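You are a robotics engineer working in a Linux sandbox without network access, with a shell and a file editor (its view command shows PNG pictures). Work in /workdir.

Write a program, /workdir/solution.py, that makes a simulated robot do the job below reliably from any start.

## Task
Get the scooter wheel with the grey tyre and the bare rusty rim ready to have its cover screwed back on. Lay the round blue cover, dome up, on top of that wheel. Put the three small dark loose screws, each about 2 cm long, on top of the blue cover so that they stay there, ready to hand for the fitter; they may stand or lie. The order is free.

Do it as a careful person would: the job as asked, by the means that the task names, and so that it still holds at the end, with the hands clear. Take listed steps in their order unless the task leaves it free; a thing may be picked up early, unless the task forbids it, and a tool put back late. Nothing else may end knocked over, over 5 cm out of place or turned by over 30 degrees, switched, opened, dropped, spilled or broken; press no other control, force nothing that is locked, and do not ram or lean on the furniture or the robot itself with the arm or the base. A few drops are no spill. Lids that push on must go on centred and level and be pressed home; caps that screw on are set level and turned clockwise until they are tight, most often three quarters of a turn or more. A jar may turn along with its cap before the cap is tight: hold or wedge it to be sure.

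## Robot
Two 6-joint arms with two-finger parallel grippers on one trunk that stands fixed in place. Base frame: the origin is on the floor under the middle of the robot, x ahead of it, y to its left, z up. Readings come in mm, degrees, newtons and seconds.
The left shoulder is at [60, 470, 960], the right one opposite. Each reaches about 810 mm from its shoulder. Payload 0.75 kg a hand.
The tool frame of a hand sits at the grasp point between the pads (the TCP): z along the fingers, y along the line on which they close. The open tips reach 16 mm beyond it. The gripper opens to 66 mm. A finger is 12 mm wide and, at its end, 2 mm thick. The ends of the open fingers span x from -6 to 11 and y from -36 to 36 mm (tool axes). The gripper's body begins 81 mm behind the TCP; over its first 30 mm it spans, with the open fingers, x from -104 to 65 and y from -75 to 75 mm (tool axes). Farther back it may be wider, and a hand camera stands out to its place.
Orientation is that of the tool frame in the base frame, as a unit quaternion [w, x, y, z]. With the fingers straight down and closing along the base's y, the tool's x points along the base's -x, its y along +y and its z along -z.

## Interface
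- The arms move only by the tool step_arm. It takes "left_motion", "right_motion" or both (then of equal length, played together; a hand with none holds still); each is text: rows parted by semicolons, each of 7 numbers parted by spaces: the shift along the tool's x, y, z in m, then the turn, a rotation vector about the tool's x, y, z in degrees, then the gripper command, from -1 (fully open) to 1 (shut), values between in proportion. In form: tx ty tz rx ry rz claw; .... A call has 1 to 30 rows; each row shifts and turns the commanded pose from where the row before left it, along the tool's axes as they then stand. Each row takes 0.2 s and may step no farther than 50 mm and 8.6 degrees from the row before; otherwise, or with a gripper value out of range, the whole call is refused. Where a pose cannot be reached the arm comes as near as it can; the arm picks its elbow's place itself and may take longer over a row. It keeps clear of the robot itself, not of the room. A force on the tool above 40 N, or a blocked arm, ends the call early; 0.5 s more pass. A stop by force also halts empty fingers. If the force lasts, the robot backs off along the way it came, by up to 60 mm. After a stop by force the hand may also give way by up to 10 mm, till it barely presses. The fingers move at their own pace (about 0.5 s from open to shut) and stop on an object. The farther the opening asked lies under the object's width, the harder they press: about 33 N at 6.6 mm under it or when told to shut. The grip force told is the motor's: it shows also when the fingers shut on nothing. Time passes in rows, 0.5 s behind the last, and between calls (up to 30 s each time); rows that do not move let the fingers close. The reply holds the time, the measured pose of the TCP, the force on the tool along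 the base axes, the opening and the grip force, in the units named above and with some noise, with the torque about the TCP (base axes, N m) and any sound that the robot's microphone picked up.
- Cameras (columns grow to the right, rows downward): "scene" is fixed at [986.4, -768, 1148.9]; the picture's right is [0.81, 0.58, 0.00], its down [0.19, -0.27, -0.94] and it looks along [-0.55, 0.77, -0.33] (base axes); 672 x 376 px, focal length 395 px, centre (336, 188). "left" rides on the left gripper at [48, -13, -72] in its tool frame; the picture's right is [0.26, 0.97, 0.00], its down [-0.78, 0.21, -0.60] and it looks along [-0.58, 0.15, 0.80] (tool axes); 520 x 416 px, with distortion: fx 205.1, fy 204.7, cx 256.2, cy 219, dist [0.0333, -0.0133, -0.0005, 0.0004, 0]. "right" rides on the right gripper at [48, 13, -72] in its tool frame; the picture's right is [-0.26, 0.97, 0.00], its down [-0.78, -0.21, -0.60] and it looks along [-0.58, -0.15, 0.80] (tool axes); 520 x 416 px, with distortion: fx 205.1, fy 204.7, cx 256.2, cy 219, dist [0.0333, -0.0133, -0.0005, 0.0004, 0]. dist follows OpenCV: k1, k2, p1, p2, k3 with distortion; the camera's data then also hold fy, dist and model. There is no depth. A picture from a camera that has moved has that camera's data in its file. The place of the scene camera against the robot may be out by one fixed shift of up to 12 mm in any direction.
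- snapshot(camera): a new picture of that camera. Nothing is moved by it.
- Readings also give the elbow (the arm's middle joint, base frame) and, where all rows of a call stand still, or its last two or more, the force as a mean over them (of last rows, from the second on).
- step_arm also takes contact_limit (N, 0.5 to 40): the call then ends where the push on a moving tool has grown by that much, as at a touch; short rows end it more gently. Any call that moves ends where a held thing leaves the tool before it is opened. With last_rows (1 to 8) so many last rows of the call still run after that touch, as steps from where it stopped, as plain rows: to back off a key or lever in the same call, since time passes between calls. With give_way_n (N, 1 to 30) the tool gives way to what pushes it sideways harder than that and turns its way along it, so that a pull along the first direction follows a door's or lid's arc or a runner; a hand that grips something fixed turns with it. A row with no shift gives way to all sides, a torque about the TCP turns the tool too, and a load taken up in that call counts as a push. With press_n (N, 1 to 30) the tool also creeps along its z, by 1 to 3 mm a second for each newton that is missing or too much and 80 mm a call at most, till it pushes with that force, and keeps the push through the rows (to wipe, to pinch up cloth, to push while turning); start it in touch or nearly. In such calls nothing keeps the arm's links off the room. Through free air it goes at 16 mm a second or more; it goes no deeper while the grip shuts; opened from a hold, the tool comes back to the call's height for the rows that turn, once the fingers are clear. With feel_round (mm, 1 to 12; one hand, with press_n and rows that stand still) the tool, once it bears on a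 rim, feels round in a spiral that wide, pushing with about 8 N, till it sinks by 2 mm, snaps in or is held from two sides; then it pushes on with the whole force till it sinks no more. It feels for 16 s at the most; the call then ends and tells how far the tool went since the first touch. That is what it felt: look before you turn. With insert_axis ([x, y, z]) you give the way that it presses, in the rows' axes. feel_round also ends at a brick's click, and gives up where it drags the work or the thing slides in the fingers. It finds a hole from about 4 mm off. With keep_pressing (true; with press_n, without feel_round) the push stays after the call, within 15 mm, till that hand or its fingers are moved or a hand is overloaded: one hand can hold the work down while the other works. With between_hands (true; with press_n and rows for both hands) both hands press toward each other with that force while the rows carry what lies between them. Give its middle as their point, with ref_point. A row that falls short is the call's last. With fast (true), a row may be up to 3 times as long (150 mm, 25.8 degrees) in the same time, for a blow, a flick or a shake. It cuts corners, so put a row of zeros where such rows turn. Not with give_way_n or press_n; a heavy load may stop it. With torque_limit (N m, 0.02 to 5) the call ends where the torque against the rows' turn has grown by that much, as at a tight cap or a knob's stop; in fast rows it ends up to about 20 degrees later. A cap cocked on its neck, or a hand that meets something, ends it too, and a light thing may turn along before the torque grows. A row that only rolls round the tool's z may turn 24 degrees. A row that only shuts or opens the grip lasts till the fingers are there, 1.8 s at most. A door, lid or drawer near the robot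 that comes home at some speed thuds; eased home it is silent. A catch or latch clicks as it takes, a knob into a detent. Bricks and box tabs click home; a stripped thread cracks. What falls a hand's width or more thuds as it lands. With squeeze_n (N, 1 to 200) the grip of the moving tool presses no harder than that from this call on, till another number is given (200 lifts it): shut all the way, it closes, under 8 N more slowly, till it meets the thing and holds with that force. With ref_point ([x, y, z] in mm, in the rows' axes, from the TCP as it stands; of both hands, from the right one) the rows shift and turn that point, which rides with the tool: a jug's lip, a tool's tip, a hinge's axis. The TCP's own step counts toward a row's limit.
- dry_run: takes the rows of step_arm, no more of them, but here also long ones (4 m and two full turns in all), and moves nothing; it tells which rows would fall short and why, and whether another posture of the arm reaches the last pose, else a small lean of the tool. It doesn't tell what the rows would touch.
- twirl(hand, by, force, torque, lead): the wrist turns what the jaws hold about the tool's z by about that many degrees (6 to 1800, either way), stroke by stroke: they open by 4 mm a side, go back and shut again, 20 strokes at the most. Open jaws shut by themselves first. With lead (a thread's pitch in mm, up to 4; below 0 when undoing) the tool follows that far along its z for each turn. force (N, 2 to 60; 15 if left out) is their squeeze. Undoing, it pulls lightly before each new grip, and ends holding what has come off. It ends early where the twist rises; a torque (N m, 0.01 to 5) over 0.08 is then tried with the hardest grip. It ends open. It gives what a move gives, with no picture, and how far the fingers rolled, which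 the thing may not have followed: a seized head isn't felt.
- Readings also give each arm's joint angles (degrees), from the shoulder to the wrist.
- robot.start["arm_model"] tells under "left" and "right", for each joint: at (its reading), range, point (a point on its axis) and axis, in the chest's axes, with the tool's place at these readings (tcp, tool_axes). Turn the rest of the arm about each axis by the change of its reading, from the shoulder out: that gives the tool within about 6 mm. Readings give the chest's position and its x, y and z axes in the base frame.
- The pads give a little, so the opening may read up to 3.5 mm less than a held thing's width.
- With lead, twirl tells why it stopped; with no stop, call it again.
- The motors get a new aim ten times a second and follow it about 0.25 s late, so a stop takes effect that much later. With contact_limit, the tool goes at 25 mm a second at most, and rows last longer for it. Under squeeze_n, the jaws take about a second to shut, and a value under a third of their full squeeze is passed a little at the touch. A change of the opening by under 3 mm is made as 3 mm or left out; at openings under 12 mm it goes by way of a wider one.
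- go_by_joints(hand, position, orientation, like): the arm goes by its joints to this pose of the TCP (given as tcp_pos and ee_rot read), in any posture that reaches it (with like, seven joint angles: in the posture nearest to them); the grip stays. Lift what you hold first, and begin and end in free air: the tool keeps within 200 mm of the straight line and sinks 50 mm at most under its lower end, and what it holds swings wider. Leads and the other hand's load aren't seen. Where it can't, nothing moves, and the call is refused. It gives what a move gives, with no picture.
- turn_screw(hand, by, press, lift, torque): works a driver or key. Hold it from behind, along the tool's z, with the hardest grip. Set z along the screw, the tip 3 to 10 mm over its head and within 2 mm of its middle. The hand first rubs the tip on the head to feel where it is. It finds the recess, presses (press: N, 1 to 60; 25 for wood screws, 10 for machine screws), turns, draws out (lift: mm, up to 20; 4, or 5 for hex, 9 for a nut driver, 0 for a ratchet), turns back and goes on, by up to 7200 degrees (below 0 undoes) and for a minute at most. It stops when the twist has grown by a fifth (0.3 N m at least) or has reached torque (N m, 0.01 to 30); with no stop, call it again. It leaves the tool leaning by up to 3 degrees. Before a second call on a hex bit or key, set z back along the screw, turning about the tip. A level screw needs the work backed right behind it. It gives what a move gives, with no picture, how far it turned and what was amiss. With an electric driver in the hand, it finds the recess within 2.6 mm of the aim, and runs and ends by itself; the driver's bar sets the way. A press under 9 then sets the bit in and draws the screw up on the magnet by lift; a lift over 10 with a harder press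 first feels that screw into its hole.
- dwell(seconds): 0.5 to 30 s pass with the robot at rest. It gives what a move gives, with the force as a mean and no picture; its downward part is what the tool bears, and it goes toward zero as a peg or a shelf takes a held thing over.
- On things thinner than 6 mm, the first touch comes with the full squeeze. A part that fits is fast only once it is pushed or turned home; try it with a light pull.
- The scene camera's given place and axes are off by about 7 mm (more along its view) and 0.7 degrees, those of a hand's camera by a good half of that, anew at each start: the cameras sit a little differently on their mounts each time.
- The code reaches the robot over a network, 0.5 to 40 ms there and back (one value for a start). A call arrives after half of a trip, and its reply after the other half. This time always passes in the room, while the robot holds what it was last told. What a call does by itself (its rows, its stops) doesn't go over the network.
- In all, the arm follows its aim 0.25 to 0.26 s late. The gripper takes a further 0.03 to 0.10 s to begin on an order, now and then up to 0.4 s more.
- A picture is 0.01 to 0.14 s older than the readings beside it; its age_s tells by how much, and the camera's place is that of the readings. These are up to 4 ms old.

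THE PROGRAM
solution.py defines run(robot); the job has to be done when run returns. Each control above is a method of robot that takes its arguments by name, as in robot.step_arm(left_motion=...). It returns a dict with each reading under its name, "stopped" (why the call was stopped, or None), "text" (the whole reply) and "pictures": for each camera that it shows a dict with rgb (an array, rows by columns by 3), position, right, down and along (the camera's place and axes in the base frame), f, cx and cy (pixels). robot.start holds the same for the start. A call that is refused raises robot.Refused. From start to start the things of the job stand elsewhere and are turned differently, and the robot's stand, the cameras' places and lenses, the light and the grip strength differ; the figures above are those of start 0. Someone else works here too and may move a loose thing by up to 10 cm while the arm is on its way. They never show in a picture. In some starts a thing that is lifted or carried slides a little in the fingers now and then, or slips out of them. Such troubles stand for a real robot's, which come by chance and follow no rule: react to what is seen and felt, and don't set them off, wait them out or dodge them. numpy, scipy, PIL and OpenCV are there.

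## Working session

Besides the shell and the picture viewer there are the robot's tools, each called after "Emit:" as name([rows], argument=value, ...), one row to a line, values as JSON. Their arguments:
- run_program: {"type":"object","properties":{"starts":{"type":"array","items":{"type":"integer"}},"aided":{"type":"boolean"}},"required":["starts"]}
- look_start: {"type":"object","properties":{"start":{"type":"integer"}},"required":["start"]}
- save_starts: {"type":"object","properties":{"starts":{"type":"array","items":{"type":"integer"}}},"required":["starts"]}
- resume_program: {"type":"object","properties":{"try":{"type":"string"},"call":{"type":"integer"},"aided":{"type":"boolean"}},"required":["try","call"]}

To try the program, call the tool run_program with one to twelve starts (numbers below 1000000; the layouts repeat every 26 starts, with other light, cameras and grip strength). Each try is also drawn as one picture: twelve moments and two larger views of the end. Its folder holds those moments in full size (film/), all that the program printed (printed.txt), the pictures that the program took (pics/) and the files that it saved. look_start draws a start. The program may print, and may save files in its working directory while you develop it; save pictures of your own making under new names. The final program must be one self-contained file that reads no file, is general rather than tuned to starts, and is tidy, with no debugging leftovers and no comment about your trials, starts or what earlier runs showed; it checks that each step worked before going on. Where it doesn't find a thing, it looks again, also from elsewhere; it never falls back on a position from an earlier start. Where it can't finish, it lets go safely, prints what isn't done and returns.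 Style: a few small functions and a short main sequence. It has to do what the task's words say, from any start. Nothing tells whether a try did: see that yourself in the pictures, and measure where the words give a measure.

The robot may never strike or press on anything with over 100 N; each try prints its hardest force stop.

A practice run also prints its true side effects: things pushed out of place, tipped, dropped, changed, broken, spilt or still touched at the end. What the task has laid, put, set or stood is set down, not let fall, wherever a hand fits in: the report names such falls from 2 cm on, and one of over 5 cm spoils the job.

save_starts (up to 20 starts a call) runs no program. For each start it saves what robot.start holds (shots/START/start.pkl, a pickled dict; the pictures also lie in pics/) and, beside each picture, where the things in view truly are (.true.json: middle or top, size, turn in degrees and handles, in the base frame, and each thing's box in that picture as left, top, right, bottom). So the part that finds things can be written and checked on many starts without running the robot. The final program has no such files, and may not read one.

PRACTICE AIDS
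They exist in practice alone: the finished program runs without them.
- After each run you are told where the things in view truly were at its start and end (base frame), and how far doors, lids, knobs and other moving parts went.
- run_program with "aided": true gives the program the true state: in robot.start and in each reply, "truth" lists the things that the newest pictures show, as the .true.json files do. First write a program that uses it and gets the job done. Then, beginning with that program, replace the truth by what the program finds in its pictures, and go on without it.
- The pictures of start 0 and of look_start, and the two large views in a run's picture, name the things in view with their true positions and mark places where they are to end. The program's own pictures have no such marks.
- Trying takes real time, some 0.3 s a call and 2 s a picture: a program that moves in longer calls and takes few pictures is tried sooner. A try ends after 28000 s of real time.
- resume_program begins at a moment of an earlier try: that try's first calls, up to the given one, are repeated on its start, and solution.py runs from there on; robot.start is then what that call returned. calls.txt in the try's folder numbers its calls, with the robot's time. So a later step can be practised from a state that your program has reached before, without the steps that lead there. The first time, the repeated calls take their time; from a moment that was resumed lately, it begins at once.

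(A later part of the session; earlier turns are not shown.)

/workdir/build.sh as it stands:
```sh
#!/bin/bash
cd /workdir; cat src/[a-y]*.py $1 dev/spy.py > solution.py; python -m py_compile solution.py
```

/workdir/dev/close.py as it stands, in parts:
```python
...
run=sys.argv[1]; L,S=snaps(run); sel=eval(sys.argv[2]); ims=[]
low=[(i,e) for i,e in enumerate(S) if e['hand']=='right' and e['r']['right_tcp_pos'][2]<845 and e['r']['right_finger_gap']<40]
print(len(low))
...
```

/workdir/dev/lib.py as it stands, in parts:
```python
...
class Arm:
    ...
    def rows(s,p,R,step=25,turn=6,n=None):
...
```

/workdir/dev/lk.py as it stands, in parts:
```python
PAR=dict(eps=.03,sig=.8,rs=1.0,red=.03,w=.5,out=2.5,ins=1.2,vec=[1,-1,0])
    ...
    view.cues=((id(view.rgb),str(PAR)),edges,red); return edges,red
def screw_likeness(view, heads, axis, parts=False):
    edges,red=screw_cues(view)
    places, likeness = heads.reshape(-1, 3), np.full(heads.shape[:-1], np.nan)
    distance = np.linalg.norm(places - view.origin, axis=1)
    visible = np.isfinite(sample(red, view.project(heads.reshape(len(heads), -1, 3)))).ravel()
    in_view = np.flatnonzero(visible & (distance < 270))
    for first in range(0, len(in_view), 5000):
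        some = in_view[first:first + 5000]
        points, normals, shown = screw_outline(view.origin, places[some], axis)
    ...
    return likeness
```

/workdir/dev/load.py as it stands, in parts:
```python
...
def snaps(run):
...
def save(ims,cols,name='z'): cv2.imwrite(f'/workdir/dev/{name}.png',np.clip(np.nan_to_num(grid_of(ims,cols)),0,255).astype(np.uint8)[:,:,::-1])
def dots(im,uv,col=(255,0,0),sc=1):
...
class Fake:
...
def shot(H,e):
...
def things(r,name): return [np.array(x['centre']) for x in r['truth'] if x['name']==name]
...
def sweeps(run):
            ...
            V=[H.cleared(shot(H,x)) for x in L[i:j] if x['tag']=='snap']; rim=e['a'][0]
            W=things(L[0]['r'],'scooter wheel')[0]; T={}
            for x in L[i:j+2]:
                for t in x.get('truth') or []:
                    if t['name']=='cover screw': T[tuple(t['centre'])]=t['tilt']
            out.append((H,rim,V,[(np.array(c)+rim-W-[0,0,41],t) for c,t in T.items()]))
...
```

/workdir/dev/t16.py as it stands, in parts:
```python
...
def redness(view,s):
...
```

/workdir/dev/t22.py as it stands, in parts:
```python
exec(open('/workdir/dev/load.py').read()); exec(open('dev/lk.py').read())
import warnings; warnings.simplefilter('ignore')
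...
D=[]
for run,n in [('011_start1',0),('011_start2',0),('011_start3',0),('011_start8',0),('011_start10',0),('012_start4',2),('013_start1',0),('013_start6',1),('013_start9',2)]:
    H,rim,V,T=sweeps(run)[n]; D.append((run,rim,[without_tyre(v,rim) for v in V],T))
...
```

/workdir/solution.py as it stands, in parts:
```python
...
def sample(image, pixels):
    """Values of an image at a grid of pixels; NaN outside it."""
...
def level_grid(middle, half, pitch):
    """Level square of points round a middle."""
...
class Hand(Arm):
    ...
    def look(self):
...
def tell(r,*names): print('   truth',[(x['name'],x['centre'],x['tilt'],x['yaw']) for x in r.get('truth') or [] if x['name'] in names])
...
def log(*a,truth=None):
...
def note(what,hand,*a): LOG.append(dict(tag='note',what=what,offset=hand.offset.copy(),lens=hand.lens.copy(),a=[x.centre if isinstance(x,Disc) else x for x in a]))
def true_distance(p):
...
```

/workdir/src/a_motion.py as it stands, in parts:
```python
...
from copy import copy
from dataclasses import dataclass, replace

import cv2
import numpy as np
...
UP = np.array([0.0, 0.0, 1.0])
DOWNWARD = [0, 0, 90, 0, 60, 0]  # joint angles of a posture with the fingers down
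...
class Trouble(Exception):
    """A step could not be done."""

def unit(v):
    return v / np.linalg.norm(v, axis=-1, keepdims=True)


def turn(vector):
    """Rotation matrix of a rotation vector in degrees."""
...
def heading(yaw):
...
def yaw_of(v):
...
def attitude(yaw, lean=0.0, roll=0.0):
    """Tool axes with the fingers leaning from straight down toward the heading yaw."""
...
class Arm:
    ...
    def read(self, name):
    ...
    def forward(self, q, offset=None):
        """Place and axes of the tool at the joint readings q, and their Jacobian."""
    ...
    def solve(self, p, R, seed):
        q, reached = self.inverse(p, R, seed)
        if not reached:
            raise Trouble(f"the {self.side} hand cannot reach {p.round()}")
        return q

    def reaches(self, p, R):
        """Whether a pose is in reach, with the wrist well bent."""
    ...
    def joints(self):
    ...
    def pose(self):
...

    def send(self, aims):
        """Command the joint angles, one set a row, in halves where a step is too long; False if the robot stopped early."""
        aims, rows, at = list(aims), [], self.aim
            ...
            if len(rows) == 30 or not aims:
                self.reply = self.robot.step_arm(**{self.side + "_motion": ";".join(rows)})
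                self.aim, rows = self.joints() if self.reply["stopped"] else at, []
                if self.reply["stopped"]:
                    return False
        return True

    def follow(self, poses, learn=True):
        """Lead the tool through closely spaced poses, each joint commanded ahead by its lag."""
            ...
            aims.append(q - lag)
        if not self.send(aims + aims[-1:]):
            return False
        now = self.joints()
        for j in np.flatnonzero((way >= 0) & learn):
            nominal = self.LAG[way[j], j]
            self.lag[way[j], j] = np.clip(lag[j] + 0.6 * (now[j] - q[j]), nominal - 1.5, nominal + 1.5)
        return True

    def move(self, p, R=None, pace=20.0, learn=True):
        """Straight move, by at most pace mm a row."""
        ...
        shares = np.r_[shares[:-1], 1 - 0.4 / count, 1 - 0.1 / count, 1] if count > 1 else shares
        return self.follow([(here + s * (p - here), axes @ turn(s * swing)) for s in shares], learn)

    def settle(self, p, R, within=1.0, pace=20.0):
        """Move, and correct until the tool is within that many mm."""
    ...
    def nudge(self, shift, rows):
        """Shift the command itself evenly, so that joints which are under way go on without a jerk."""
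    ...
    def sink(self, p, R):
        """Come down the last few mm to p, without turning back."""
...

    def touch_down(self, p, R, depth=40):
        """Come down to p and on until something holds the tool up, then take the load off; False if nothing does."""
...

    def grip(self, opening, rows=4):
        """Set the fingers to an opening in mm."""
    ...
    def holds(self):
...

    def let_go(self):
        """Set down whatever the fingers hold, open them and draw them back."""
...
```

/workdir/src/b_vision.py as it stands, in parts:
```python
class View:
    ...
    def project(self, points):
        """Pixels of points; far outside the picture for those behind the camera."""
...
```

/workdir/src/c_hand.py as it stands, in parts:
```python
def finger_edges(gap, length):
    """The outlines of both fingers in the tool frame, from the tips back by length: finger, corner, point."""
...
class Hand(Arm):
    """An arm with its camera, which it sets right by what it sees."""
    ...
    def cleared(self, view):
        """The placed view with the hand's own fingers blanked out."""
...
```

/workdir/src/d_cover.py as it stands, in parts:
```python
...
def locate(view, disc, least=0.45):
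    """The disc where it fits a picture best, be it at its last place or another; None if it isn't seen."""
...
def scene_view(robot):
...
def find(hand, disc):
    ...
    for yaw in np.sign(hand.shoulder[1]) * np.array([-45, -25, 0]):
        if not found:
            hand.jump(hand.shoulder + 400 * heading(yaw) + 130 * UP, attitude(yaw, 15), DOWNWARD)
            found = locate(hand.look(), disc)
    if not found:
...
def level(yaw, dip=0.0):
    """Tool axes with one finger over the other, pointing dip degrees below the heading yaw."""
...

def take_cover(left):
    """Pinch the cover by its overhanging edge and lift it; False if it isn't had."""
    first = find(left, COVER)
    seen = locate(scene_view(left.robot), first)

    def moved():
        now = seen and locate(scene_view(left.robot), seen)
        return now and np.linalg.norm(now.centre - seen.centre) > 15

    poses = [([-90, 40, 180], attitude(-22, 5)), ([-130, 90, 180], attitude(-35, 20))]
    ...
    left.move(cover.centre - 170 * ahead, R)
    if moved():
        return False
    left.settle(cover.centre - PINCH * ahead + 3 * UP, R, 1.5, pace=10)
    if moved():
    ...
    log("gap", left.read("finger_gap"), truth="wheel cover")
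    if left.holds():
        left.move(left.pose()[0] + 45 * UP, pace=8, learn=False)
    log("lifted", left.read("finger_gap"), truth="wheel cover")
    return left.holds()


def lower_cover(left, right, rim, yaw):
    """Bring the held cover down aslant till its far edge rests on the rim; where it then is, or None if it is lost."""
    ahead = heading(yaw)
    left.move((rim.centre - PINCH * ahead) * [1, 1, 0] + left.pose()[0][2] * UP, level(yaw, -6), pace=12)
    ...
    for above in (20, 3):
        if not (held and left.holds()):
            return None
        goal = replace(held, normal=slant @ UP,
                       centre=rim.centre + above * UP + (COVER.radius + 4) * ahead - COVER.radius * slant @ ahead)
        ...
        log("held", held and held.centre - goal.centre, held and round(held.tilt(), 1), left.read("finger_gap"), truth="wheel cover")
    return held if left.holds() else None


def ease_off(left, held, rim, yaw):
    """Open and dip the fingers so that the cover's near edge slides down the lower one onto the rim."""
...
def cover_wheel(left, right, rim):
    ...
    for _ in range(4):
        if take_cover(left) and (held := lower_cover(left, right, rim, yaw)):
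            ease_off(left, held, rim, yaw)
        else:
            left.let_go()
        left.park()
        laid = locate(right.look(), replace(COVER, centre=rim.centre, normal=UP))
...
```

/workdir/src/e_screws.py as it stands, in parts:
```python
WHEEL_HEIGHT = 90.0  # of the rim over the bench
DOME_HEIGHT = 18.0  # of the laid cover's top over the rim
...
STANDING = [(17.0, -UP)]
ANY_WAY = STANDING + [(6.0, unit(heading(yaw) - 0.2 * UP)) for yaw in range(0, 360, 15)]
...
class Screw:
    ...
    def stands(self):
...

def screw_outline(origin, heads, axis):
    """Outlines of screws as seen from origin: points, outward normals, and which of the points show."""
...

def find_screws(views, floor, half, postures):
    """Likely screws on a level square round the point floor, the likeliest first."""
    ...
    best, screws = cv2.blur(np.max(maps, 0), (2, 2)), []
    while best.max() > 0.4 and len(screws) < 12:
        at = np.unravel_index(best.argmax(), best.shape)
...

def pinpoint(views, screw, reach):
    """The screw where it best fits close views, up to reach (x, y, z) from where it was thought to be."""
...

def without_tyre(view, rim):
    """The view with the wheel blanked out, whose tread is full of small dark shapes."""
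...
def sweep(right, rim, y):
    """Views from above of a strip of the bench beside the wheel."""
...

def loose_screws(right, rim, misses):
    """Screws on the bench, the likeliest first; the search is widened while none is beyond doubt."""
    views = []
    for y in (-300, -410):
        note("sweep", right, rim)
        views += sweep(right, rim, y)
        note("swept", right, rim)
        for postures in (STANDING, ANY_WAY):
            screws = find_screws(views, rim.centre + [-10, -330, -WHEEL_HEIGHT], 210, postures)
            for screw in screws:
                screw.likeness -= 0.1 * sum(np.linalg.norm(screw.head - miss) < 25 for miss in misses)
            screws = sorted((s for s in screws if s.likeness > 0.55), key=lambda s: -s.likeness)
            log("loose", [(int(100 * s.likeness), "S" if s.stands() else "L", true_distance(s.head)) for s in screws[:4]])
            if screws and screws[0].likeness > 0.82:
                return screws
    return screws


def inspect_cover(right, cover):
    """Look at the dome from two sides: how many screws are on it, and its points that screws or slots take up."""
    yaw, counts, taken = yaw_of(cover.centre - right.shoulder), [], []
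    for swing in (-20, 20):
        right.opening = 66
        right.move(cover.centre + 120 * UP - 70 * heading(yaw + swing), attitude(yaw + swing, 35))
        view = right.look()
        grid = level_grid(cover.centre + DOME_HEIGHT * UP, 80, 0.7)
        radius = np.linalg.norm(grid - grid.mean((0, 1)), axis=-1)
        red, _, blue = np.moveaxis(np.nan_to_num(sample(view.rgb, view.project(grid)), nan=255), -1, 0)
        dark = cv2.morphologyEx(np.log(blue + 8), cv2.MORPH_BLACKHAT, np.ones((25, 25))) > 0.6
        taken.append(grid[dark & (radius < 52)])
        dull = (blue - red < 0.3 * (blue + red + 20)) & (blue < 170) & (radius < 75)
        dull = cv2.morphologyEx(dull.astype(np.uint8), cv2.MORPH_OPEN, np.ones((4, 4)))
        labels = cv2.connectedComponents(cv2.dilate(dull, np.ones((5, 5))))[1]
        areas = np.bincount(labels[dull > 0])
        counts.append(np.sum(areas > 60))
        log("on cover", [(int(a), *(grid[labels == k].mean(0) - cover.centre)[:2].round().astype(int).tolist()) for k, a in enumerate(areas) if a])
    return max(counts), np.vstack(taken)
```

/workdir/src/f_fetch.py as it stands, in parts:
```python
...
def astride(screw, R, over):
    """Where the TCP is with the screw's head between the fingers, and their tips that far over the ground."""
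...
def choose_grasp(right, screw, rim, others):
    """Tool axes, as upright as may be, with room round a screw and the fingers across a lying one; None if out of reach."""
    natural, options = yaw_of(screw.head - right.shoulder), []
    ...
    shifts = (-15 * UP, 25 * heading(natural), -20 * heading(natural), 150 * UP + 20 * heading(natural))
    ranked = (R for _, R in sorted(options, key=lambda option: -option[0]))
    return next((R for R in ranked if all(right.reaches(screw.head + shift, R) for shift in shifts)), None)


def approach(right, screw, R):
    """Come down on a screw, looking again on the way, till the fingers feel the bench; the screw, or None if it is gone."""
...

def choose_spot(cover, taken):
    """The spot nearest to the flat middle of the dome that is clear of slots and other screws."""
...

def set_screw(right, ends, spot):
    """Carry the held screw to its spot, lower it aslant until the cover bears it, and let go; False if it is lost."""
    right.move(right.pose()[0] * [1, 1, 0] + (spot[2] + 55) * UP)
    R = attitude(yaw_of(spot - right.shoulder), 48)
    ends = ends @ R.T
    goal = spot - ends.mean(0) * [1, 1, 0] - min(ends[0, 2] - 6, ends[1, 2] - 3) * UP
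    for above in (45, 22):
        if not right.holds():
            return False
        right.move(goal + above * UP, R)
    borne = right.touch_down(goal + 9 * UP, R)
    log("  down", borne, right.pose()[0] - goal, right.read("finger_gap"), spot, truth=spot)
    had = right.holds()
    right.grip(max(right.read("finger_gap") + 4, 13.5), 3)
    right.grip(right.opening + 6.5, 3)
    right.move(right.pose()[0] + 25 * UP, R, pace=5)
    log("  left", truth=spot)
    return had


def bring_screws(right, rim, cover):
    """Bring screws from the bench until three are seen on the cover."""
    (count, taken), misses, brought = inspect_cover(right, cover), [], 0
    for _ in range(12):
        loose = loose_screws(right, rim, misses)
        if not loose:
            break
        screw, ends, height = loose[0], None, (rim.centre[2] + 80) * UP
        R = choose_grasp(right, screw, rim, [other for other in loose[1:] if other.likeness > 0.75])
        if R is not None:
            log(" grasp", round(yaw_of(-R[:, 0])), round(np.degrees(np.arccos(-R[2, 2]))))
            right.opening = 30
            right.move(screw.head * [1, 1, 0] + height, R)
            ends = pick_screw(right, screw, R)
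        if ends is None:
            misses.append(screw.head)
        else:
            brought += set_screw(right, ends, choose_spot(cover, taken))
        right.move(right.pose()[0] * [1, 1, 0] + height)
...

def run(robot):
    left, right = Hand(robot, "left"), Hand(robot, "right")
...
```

```bash
cd /workdir; (time python dev/t22.py "[dict(w=.4)]" ANY_WAY) > dev/o1.txt 2>&1 &
cd /workdir; cat > dev/t23.py <<'E'
exec(open('/workdir/dev/load.py').read()); exec(open('dev/lk.py').read())
import warnings; warnings.simplefilter('ignore')
PAR.update(eval(sys.argv[2])); ims=[]
for run,sel in eval(sys.argv[1]):
    L,S=snaps(run); N=next(e for e in L if e['tag']=='note'); H=Hand(Fake(L),'right'); H.lens,H.offset=N['lens'],N['offset']
    low=[e for e in S if e['hand']=='right' and e['r']['right_tcp_pos'][2]<845 and e['r']['right_finger_gap']<40]
    shift=N['a'][0]-things(L[0]['r'],'scooter wheel')[0]-[0,0,41]
    for k in sel:
        e=low[k]; v=H.cleared(shot(H,e)); p,R=H.pose(); z=N['a'][0][2]-92; aim=p+R[:,2]*(z+12-p[2])/R[2,2]
        T=[t for t in e['truth'] if t['name']=='cover screw' and np.linalg.norm((t['centre']+shift-aim)[:2])<30]
        post=STANDING if T and T[0]['tilt']<20 else ANY_WAY[1::2]
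        s=max((pinpoint([v],Screw(aim*[1,1,0]+UP*(z+h),h,a,0),(18,18,0)) for h,a in post),key=lambda s:s.likeness)
        parts=screw_likeness(v,s.head[None,None],s.axis,True) if s.likeness!=.3 else (0,0)
        im=255*(np.nan_to_num(v.rgb)/255)**.6; im=np.clip(cv2.resize(im,None,fx=2,fy=2,interpolation=cv2.INTER_CUBIC),0,255).astype(np.uint8)
        pts,n,sh=screw_outline(v.origin,s.head[None],s.axis); dots(im,v.project(pts[sh]),sc=2); u,w=(v.project(s.head)*2).astype(int)+100
        im=cv2.copyMakeBorder(im,100,100,100,100,0)[w-90:w+70,u-80:u+80].copy()
        cv2.putText(im,f"{'T' if T else 'F'} {s.likeness:.2f} {parts[0]:.2f} {parts[1]:.2f}",(2,14),0,.48,(255,255,0),1); ims.append(im)
save(ims,10)
E
sed -i 's/nan=0.3/nan=0.0/' src/e_screws.py; python dev/t23.py "[('013_start9',range(34)),('012_start1',range(1,8)),('013_start6',range(19))]" "dict(w=.4)"; wait; cat dev/o1.txt
```

```text
{'w': 0.4}
  start1 3 T 0.74S 0.65S 0.56S F 0.38L[107, -188] 0.33L 0.32L
  start2 3 T 0.73S 0.64S 0.59S F 0.34L[89, -194] 0.34L 0.34L
  start3 3 T 0.74S 0.70S 0.67S F 0.42L[184, -342] 0.39L 0.35L
  start8 3 T 0.72S 0.72S 0.65S F 0.36L[179, -339] 0.34L 0.33L
  start10 3 T 0.71S 0.65S 0.54S F 0.35L[150, -334] 0.33L 0.31S
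  start4 2 T 0.75S 0.67L 0.29L F 0.39L[185, -344] 0.36L 0.36L
  start1 3 T 0.73S 0.66S 0.64S F 0.42L[180, -350] 0.39L 0.38L
  start6 3 T 0.68L 0.66S 0.64S 0.28L F 0.42L[174, -350] 0.39L 0.35L
  start9 3 T 0.68S 0.61S 0.60L 0.31L F 0.39L[185, -344] 0.38L 0.35L

real	3m37.764s
user	3m24.719s
sys	0m21.600sTraceback (most recent call last):
  File "/workdir/dev/t23.py", line 9, in <module>
    e=low[k]; v=H.cleared(shot(H,e)); p,R=H.pose(); z=N['a'][0][2]-92; aim=p+R[:,2]*(z+12-p[2])/R[2,2]
      ~~~^^^
IndexError: list index out of range
```

View /workdir/dev/z.png

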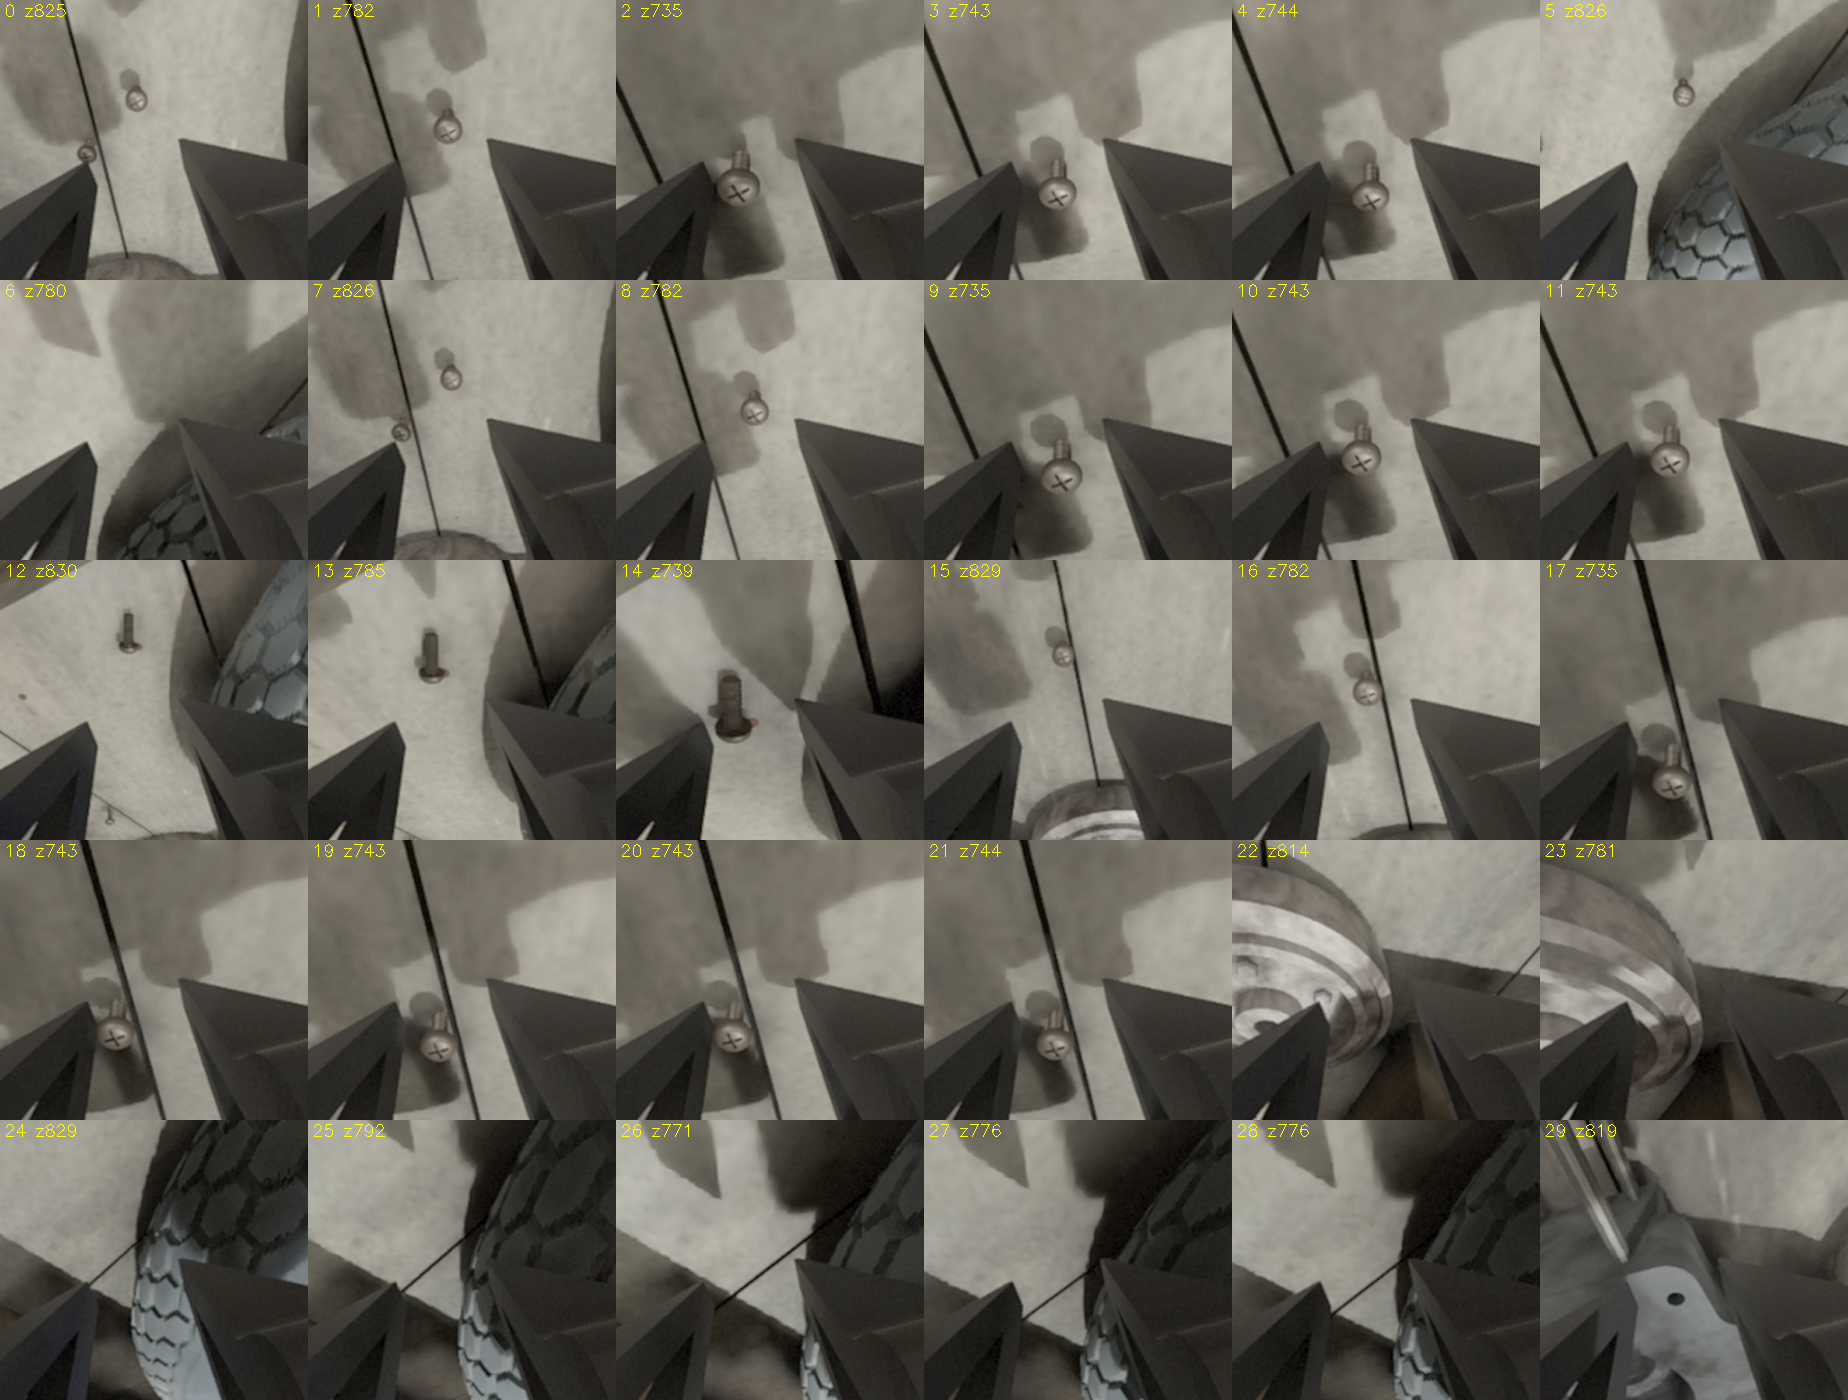

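```bash
cd /workdir; sed -i 's/    for k in sel:/    for k in [k for k in sel if k<len(low)]:/' dev/t23.py; python dev/t23.py "[('013_start9',range(36)),('012_start1',range(1,8)),('013_start6',range(19))]" "dict(w=.4)"
```

```text
(no output)
```

View /workdir/dev/z.png

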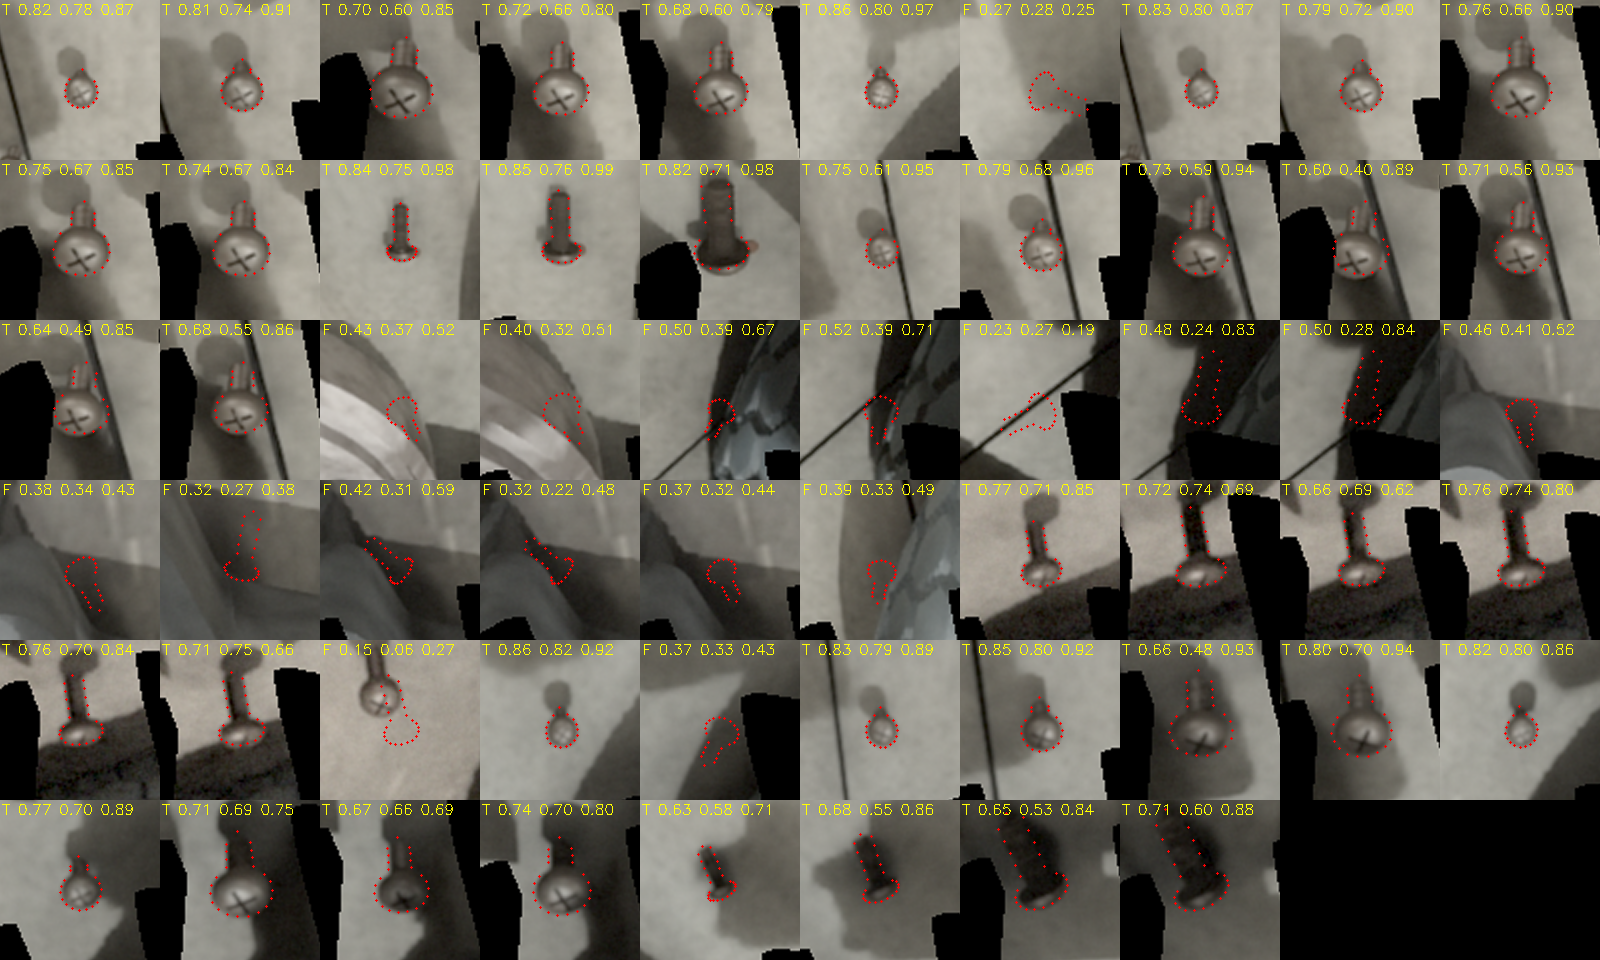

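```bash
cd /workdir; cat > dev/t24.py <<'E'
exec(open('/workdir/dev/load.py').read())
for run in sys.argv[1:]:
    L,S=snaps(run); seq=[]; prev=None
    for i,e in enumerate(L):
        if e['tag']!='step_arm' or 'right_motion' not in e['kw']: continue
        r=e['r']; rows=np.array([[float(x) for x in row.split()] for row in e['kw']['right_motion'].split(';')]); d=np.linalg.norm(rows[:,:3].sum(0))*1000
        if len(rows)==4 and abs(d-STEP)<.15 if (STEP:=float(__import__('os').environ.get('STEP',4))) else 0: seq.append((round(prev['right_tcp_pos'][2]-r['right_tcp_pos'][2],1),int(r['right_contact_force'][2]-prev['right_contact_force'][2])))
        elif seq:
            if len(seq)>1: print(run[4:],np.array(r['right_tcp_pos']).round().astype(int),' '.join(f'{a}({b})' for a,b in seq))
            seq=[]
        prev=r
E
python dev/t24.py 012_start1 012_start4 013_start1 013_start6 013_start9 | head -36
cat > dev/t25.py <<'E'
exec(open('/workdir/dev/load.py').read()); exec(open('dev/lk.py').read()); PAR['w']=.3
code=open('src/e_screws.py').read(); code=code[code.index('def screw_outline'):code.index('def screw_likeness')]
D=[]
for run in ('012_start1','012_start4','013_start1','013_start6','013_start9'):
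    L,S=snaps(run); N=next(e for e in L if e['tag']=='note'); H=Hand(Fake(L),'right'); H.lens,H.offset=N['lens'],N['offset']; shift=N['a'][0]-things(L[0]['r'],'scooter wheel')[0]-[0,0,41]
    for a,e in zip(S,S[1:]):
        if e['hand']=='right' and e['r']['right_tcp_pos'][2]<742 and a['r']['right_tcp_pos'][2]>765:
            v=H.cleared(shot(H,e)); p,R=H.pose(); g=(p+finger_edges(30,0).reshape(-1,3)@R.T)[:,2].min()
            T=[t for t in e['truth'] if t['name']=='cover screw' and np.linalg.norm((t['centre']+shift-p)[:2])<30 and t['tilt']<10]
            if T: D.append((v,p*[1,1,0]+UP*(g+17)))
print(len(D))
for r,t,sr,ln in [(6,2.6,2.7,17),(6.3,2.6,2.7,17),(6.6,2.6,2.7,17),(6.3,2,2.7,17),(6.3,3.2,2.7,17),(6.3,2.6,3,17),(6.3,2.6,2.4,17),(6.3,2.6,2.7,15.5),(6.3,2.6,2.7,18.5)]:
    exec(code.replace('6 * cos',f'{r} * cos').replace('6 * x',f'{r} * x').replace('6 * y',f'{r} * y').replace('2.6',str(t)).replace('2.7',str(sr)).replace('17 *',f'{ln} *'))
    o=[pinpoint([v],Screw(h,17,-UP,0),(20,20,0)).likeness for v,h in D]; print(r,t,sr,ln,round(np.mean(o),3),np.round(np.array(o)*100))
E
python dev/t25.py
```

```text
start1 [ 473 -274  740] 4.5(0) 3.1(0) 4.9(0) 2.4(1) 0.1(9)
start1 [ 570 -311  740] 3.0(0) 4.1(0) 3.6(0) 2.3(2) -0.1(4)
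start4 [ 516 -386  737] 4.2(0) 4.0(0) 3.9(0) 2.7(0) 0.1(6)
start4 [ 520    6  852] 4.8(0) 4.7(3) 0.4(3) -0.1(1)
start4 [ 377 -282  737] 3.5(0) 4.5(0) 3.7(0) 1.3(7) 0.1(12)
start4 [539 -16 851] 4.0(0) 2.3(0) 1.8(0) 0.1(1)
start4 [ 379 -258  736] 3.8(-1) 4.7(0) 4.0(1) 1.8(3) 0.2(10)
start4 [512  -2 844] 0.2(2) 10.8(-3) 0.9(5) 0.1(0)
start1 [ 471 -266  738] 2.9(1) 5.5(0) 3.5(0) 2.2(2) 0.1(8)
start1 [545 -23 847] 3.4(0) 3.5(0) 2.1(0) 0.6(0)
start1 [ 586 -293  738] 3.9(0) 3.6(0) 3.6(0) 3.3(1) 0.1(3)
start1 [ 573    8  846] 4.2(0) 5.1(0) 3.3(0) 0.4(0) 0.6(1)
start1 [ 687 -341  739] 5.7(0) 3.4(0) 3.0(1) 0.2(4)
start1 [548 -43 850] 3.9(1) 2.2(0) 4.2(1) 0.0(0) 0.1(2)
start6 [ 611 -288  738] 2.3(1) 2.6(0) 5.2(0) 4.4(0) 2.6(1) 0.2(5)
start6 [ 553   17  848] 1.1(1) 3.4(0) 3.5(0) 2.5(0) 0.1(1)
start6 [ 576 -221  739] 3.2(0) 6.5(0) 3.0(0) 3.6(0) 1.0(1) 0.3(6)
start6 [ 548   40  850] 3.0(0) 6.1(0) 2.1(1) 0.4(0)
start6 [ 541 -247  740] 4.3(-1) 4.9(2) 5.5(0) 2.9(1) 0.2(5)
start6 [ 585   62  855] -1.0(2) 6.1(-1) 3.6(0) 1.2(1)
start9 [ 495 -373  736] 3.8(1) 2.5(0) 5.1(0) 3.2(0) 0.2(6)
start9 [ 492 -377  736] 4.8(-1) 3.4(0) 3.9(0) 2.4(4) 0.1(6)
start9 [442 -59 843] 4.5(0) 3.1(0) 5.1(0) 0.6(2) 0.2(0)
start9 [ 339 -287  740] 3.5(0) 3.9(-1) 3.9(1) 0.4(16) -0.1(-17)
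start9 [460 -26 843] 3.1(1) 3.5(0) 4.6(0) 1.2(0) 1.1(2)
start9 [ 513 -406  736] 4.7(1) 3.6(0) 4.1(0) 3.1(1) 0.2(5)
start9 [ 615 -259  772] 0.1(2) 0.6(1)
start9 [ 661 -544  815] -0.2(2) 0.1(1)
start9 [ 350 -255  811] -0.1(6) 0.2(16)
start9 [ 640 -389  765] 0.0(3) 0.3(0)
start9 [ 619 -628  772] 11.6(-4) 0.2(3) 0.4(1)
12
6 2.6 2.7 17 0.71 [ 77.  86.  86.  73.  62.  65.  62.  59.  71.  68.  74.  69.]
6.3 2.6 2.7 17 0.698 [ 76.  85.  85.  72.  59.  64.  61.  59.  71.  65.  72.  68.]
6.6 2.6 2.7 17 0.672 [ 75.  82.  82.  67.  60.  64.  59.  59.  67.  61.  65.  66.]
6.3 2 2.7 17 0.683 [ 71.  82.  82.  69.  59.  64.  57.  59.  71.  65.  72.  68.]
6.3 3.2 2.7 17 0.704 [ 78.  86.  86.  72.  59.  64.  64.  60.  73.  64.  71.  68.]
6.3 2.6 3 17 0.692 [ 72.  83.  87.  71.  59.  63.  59.  64.  70.  65.  72.  65.]
6.3 2.6 2.4 17 0.698 [ 76.  86.  83.  70.  62.  67.  61.  59.  70.  64.  70.  70.]
6.3 2.6 2.7 15.5 0.694 [ 74.  83.  84.  70.  58.  65.  61.  59.  72.  65.  71.  69.]
6.3 2.6 2.7 18.5 0.693 [ 73.  84.  85.  69.  59.  64.  63.  60.  71.  65.  71.  66.]
```

```bash
cd /workdir; python - <<'E'
p='/workdir/src/a_motion.py'; s=open(p).read()
s=s.replace("from dataclasses import dataclass, replace\n","from dataclasses import dataclass, replace\nfrom functools import lru_cache\n")
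s=s.replace('''def unit(v):''','''def check(condition, trouble):
    if not condition:
        raise Trouble(trouble)


def unit(v):''')
s=s.replace('''        if not reached:
            raise Trouble(f"the {self.side} hand cannot reach {p.round()}")
''','''        check(reached, f"the {self.side} hand cannot reach {p.round()}")
''')
s=s.replace(''', in halves where a step is too long; False if the robot stopped early."""''',''', in halves where a step is too long."""''')
s=s.replace('''                self.reply = self.robot.step_arm(**{self.side + "_motion": ";".join(rows)})
                self.aim, rows = self.joints() if self.reply["stopped"] else at, []
                if self.reply["stopped"]:
                    return False
        return True
''','''                self.arrive(self.robot.step_arm(**{self.side + "_motion": ";".join(rows)}), at)
                rows = []
''')
s=s.replace('''    def send(self''','''    def arrive(self, reply, aim):
        self.reply = reply
        self.aim = self.joints() if reply["stopped"] else aim
        check(not reply["stopped"], reply["stopped"])

    def send(self''')
s=s.replace('''        if not self.send(aims + aims[-1:]):
            return False
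''','''        self.send(aims + aims[-1:])
''').replace('''nominal - 1.5, nominal + 1.5)
        return True
''','''nominal - 1.5, nominal + 1.5)
''').replace("        return self.follow([","        self.follow([")
a=s.index('    def touch_down'); b=s.index('    def grip')
s=s[:a]+'''    def touch_down(self, p, R, depth=36):
        """Come down to p and on until something holds the tool up, then take the load off again."""
        self.move(p, R, pace=3, learn=False)
        heights, lag, free = [np.inf, self.pose()[0][2]], self.joints() - self.aim, self.read("contact_force")[2]
        for _ in range(0, depth, 3):
            self.nudge(-3 * UP, 3)
            heights.append(self.pose()[0][2])
            pressed = self.read("contact_force")[2] > free + 6
            if heights[-3] - heights[-1] < 2 or (pressed and heights[-2] - heights[-1] < 2):
                return self.send([(self.aim + self.joints() - lag) / 2, self.joints() - lag])
        raise Trouble(f"the {self.side} hand feels nothing under it")

    def jump(self, p, R, seed):
        """Go through free air by the joints, into the posture nearest to seed."""
        aim = self.solve(p, R, seed) - self.lag.mean(0)
        p, R, _ = self.forward(aim, 0)
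        self.arrive(self.robot.go_by_joints(hand=self.side, position=p.tolist(), like=np.insert(aim, 2, 0).tolist(),
                                            orientation=np.roll(Rotation.from_matrix(R).as_quat(), 1).tolist()), aim)

'''+s[b:]
a=s.index('    def let_go')
s=s[:a]+'''    def rise(self, height):
        p = self.pose()[0]
        self.move(p + max(height - p[2], 0) * UP)

    def let_go(self):
        """Set down whatever the fingers hold, open them and draw them back."""
        p, R = self.pose()
        if self.holds():
            with suppress(Trouble):
                self.touch_down(p - 4 * UP, R, 200)
        self.grip(max(self.opening, 30))
        self.move(self.pose()[0] - 50 * R[:, 2], R, pace=8)

    def park(self):
        self.rise(self.shoulder[2] + 20)
        self.jump(self.shoulder + [300, 0, 120], attitude(0), DOWNWARD)
'''
open(p,'w').write(s)

p='/workdir/src/d_cover.py'; s=open(p).read()
s=s.replace('''    if not found:
        raise Trouble(f"the {disc.name} is nowhere to be seen")
''','''    check(found, f"the {disc.name} is nowhere to be seen")
''')
s=s.replace('''and lift it; False if it isn't had."""''','''and lift it."""''')
s=s.replace('''    def moved():
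        now = seen and locate(scene_view(left.robot), seen)
        return now and np.linalg.norm(now.centre - seen.centre) > 15
''','''    def check_unmoved():
        now = seen and locate(scene_view(left.robot), seen)
        check(not now or np.linalg.norm(now.centre - seen.centre) < 15, "the cover has been moved")
''').replace('''    if moved():
        return False
''','''    check_unmoved()
''')
s=s.replace('''    if left.holds():
        left.move(left.pose()[0] + 45 * UP, pace=8, learn=False)
''','''    check(left.holds(), "the fingers missed the cover")
    left.move(left.pose()[0] + 45 * UP, pace=8, learn=False)
''').replace('''    return left.holds()


def lower''','''

def lower''')
s=s.replace('''; where it then is, or None if it is lost."""''','''; returns where it then is."""''')
s=s.replace('''        if not (held and left.holds()):
            return None
''','''        check(held and left.holds(), "the cover is not in the hand")
''').replace('''    return held if left.holds() else None
''','''    check(held and left.holds(), "the cover is not in the hand")
    return held
''')
s=s.replace('''        if take_cover(left) and (held := lower_cover(left, right, rim, yaw)):
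            ease_off(left, held, rim, yaw)
        else:
            left.let_go()
''','''        try:
            take_cover(left)
            ease_off(left, lower_cover(left, right, rim, yaw), rim, yaw)
        except Trouble as trouble:
            log("TROUBLE", trouble, truth="wheel cover")
            left.let_go()
''')
open(p,'w').write(s)

p='/workdir/src/e_screws.py'; s=open(p).read()
a=s.index('def screw_likeness'); b=s.index('def find_screws')
s=s[:a]+'''@lru_cache(maxsize=32)
def screw_cues(view):
    """The direction of the edges in a view, as a doubled angle so that their sign plays no part, and its redness."""
    light = np.log(view.rgb + 8)
    y, x = np.gradient(cv2.GaussianBlur(light.mean(-1), (0, 0), 0.6))
    edges = np.dstack([x * x - y * y, 2 * x * y]) / (x * x + y * y + 0.001)[..., None]
    return cv2.GaussianBlur(edges, (0, 0), 0.8), cv2.GaussianBlur(light[..., 0] - light[..., 1], (0, 0), 1)


def screw_likeness(view, heads, axis):
    """For each place of a screw's head, how well its outline shows, redder within; NaN where the view doesn't tell."""
    (edges, redness), places, likeness = screw_cues(view), heads.reshape(-1, 3), np.full(heads.shape[:-1], np.nan)
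    visible = np.isfinite(sample(redness, view.project(heads.reshape(len(heads), -1, 3)))).ravel()
    in_view = np.flatnonzero(visible & (np.linalg.norm(places - view.origin, axis=1) < 270))
    for first in range(0, len(in_view), 5000):
        some = in_view[first:first + 5000]
        points, normals, shown = screw_outline(view.origin, places[some], axis)
        on = view.project(points)
        out = view.project(points + normals) - on
        x, y = np.moveaxis(unit(out + 1e-9), -1, 0)
        shape = (sample(edges, on) * np.dstack([x * x - y * y, 2 * x * y])).sum(-1)
        each = 0.6 * shape + 0.4 * np.tanh((sample(redness, on - 1.2 * out) - sample(redness, on + 2.5 * out)) / 0.03)
        seen = shown & np.isfinite(each)
        mean = np.where(seen, each, 0).sum(1) / np.maximum(seen.sum(1), 1)
        likeness.flat[some] = np.where(seen.sum(1) > 0.7 * shown.sum(1), mean, np.nan)
    return likeness


'''+s[b:]
a=s.index('def pinpoint'); b=s.index('def without_tyre')
s=s[:a]+'''def pinpoint(view, screw, reach):
    """The screw where it best fits a close view, at its height and up to reach mm from where it was thought to be."""
    for half, pitch, swing in ((reach, 0.8, 12), (0.9, 0.3, 5)):
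        heads, fits = level_grid(screw.head, half, pitch), []
        for axis in [turn(k * swing * UP) @ screw.axis for k in ((0,) if screw.stands() else (0, -1, 1))]:
            likeness = np.nan_to_num(screw_likeness(view, heads, axis))
            fits.append(Screw(heads.reshape(-1, 3)[likeness.argmax()], screw.height, axis, likeness.max()))
        screw = max(fits, key=lambda fit: fit.likeness)
    return screw


'''+s[b:]
s=s.replace("while best.max() > 0.4 and len(screws) < 12:","while best.max() > 0.38 and len(screws) < 8:")
a=s.index('def loose_screws')
s=s[:a]+'''def loose_screws(right, rim, misses):
    """Screws on the bench, the likeliest and least tried first; the search is widened while none is beyond doubt."""
    def worth(screw):
        return screw.likeness - 0.06 * sum(np.linalg.norm(screw.head - miss) < 25 for miss in misses)

    views = []
    for y in (-300, -410):
        note("sweep", right, rim)
        views += sweep(right, rim, y)
        note("swept", right, rim)
        for postures in (STANDING, ANY_WAY):
            screws = find_screws(views, rim.centre + [-10, -310, -WHEEL_HEIGHT], 200, postures)
            screws = sorted((screw for screw in screws if worth(screw) > 0.38), key=worth, reverse=True)
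            log("loose", [(int(100 * s.likeness), "S" if s.stands() else "L", true_distance(s.head)) for s in screws[:4]])
            if screws and worth(screws[0]) > 0.52:
                return screws
    return screws


def inspect_cover(right, cover):
    """Look at the dome from two sides: for each, what is neither blue nor bright; and the points of slots and screws."""
    yaw, dull, taken = yaw_of(cover.centre - right.shoulder), [], []
    grid = level_grid(cover.centre + DOME_HEIGHT * UP, 90, 0.7)
    radius = np.linalg.norm(grid - grid.mean((0, 1)), axis=-1)
    for swing in (-20, 20):
        right.opening = 66
        right.move(cover.centre + 120 * UP - 70 * heading(yaw + swing), attitude(yaw + swing, 35))
        view = right.look()
        red, _, blue = np.moveaxis(np.nan_to_num(sample(view.rgb, view.project(grid)), nan=255), -1, 0)
        dark = cv2.morphologyEx(np.log(blue + 8), cv2.MORPH_BLACKHAT, np.ones((25, 25))) > 0.6
        taken.append(grid[dark & (radius < 52)])
        dull.append(np.uint8((blue - red < 0.3 * (blue + red + 20)) & (blue < 170) & (radius < 88)))
    return dull, np.vstack(taken)


def count_screws(dull, bare):
    """How many dull patches there are on the cover that it didn't have when it was bare."""
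    counts = []
    for now, before in zip(dull, bare):
        new = cv2.morphologyEx(now & ~cv2.dilate(before, np.ones((9, 9))), cv2.MORPH_OPEN, np.ones((4, 4)))
        labels = cv2.connectedComponents(cv2.dilate(new, np.ones((5, 5))))[1]
        counts.append(np.sum(np.bincount(labels[new > 0]) > 60))
        log("on cover", np.bincount(labels[new > 0])[1:])
    return max(counts)
'''
open(p,'w').write(s)

p='/workdir/src/f_fetch.py'; s=open(p).read()
s=s.replace('''and the fingers across a lying one; None if out of reach."""''','''and the fingers across a lying one."""''')
s=s.replace('''    ranked = (R for _, R in sorted(options, key=lambda option: -option[0]))
    return next((R for R in ranked if all(right.reaches(screw.head + shift, R) for shift in shifts)), None)
''','''    for _, R in sorted(options, key=lambda option: -option[0]):
        if all(right.reaches(screw.head + shift, R) for shift in shifts):
            return R
    raise Trouble("a screw is out of reach")
''')
a=s.index('def approach'); b=s.index('def choose_spot')
s=s[:a]+'''def approach(right, screw, R, rim):
    """Come down on a screw, looking again on the way, till the fingers feel the bench; returns the screw at that level."""
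    right.opening = 30
    right.move(screw.head * [1, 1, 0] + (rim.centre[2] + 80) * UP, R)
    for over, reach in ((95, 16), (45, 12)):
        right.move(astride(screw, R, over), R)
        was = screw
        screw = pinpoint(right.look(), screw, reach)
        log("  hover", over, screw.likeness, (screw.head - was.head)[:2], truth=screw.head)
        check(screw.likeness > 0.53, "the screw is not where it was seen")
    right.move(astride(screw, R, 24), R, pace=6)
    right.touch_down(astride(screw, R, 11), R)
    p, axes = right.pose()
    higher = (p + finger_edges(right.opening, 0) @ axes.T)[..., 2].min() + screw.height - screw.head[2]
    log("  bench", higher, truth=screw.head)
    check(higher < 9, "something is in the way of the fingers")
    ray = screw.head - p - axes @ right.lens
    return replace(screw, head=screw.head + ray * higher / ray[2])


def pick_screw(right, screw, R):
    """Bring the fingers round a screw's head by sight and take it; returns its two ends in the tool frame."""
    for reach in (14, 6, 5, 5, 5, 5):
        screw = pinpoint(right.look(), screw, reach)
        grasp = astride(screw, R, 8 if screw.stands() else 0.5)
        log("  align", screw.likeness, (grasp - right.pose()[0]) @ R, truth=screw.head)
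        check(screw.likeness > 0.42, "the screw is not between the fingers")
        if np.all(np.abs((grasp - right.pose()[0]) @ R) < [2.2, 3.5, 2.5]):
            break
        right.settle(grasp + 7 * UP, R, 1.5, pace=6)
        right.sink(grasp, R)
    ends = (screw.ends() - right.pose()[0]) @ R * [1, 0, 1]
    right.grip(0, 6)
    log("  grip", right.read("finger_gap"), truth=screw.head)
    right.move(right.pose()[0] + 25 * UP, R, pace=6)
    check(right.holds(), "the fingers missed the screw")
    return ends


'''+s[b:]
a=s.index('def set_screw'); b=s.index('def run(')
s=s[:a]+'''def set_screw(right, ends, spot):
    """Carry the held screw to its spot, lower it aslant until the cover bears it, and let go."""
    right.rise(spot[2] + 55)
    R = attitude(yaw_of(spot - right.shoulder), 48)
    ends = ends @ R.T
    goal = spot - ends.mean(0) * [1, 1, 0] - min(ends[0, 2] - 6, ends[1, 2] - 3) * UP
    for above in (45, 22):
        right.move(goal + above * UP, R)
        check(right.holds(), "the screw has slipped out")
    right.touch_down(goal + 9 * UP, R)
    log("  down", right.pose()[0] - goal, right.read("finger_gap"), spot, truth=spot)
    right.grip(max(right.read("finger_gap") + 4, 13.5), 3)
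    right.grip(right.opening + 6.5, 3)
    right.move(right.pose()[0] + 25 * UP, R, pace=5)
    log("  left", truth=spot)


def bring_screws(right, rim, cover):
    """Bring screws from the bench until three are seen on the cover."""
    bare, taken = inspect_cover(right, cover)
    misses, brought, count = [], 0, 0
    while min(brought, count) < 3 and brought + len(misses) < 12 and (loose := loose_screws(right, rim, misses)):
        try:
            R = choose_grasp(right, loose[0], rim, [other for other in loose[1:] if other.likeness > 0.5])
            log(" grasp", round(yaw_of(-R[:, 0])), round(np.degrees(np.arccos(-R[2, 2]))))
            set_screw(right, pick_screw(right, approach(right, loose[0], R, rim), R), choose_spot(cover, taken))
            brought += 1
        except Trouble as trouble:
            log("TROUBLE", trouble)
            misses.append(loose[0].head)
            right.let_go()
        right.rise(rim.centre[2] + 80)
        dull, taken = inspect_cover(right, cover)
        count = count_screws(dull, bare)
    check(count >= 3, f"only {count} of the three screws are seen on the cover")


'''+s[b:]
open(p,'w').write(s)
E
./build.sh; python -m pyflakes solution.py 2>&1 | head
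```

```text
python3.13: No module named pyflakes
```

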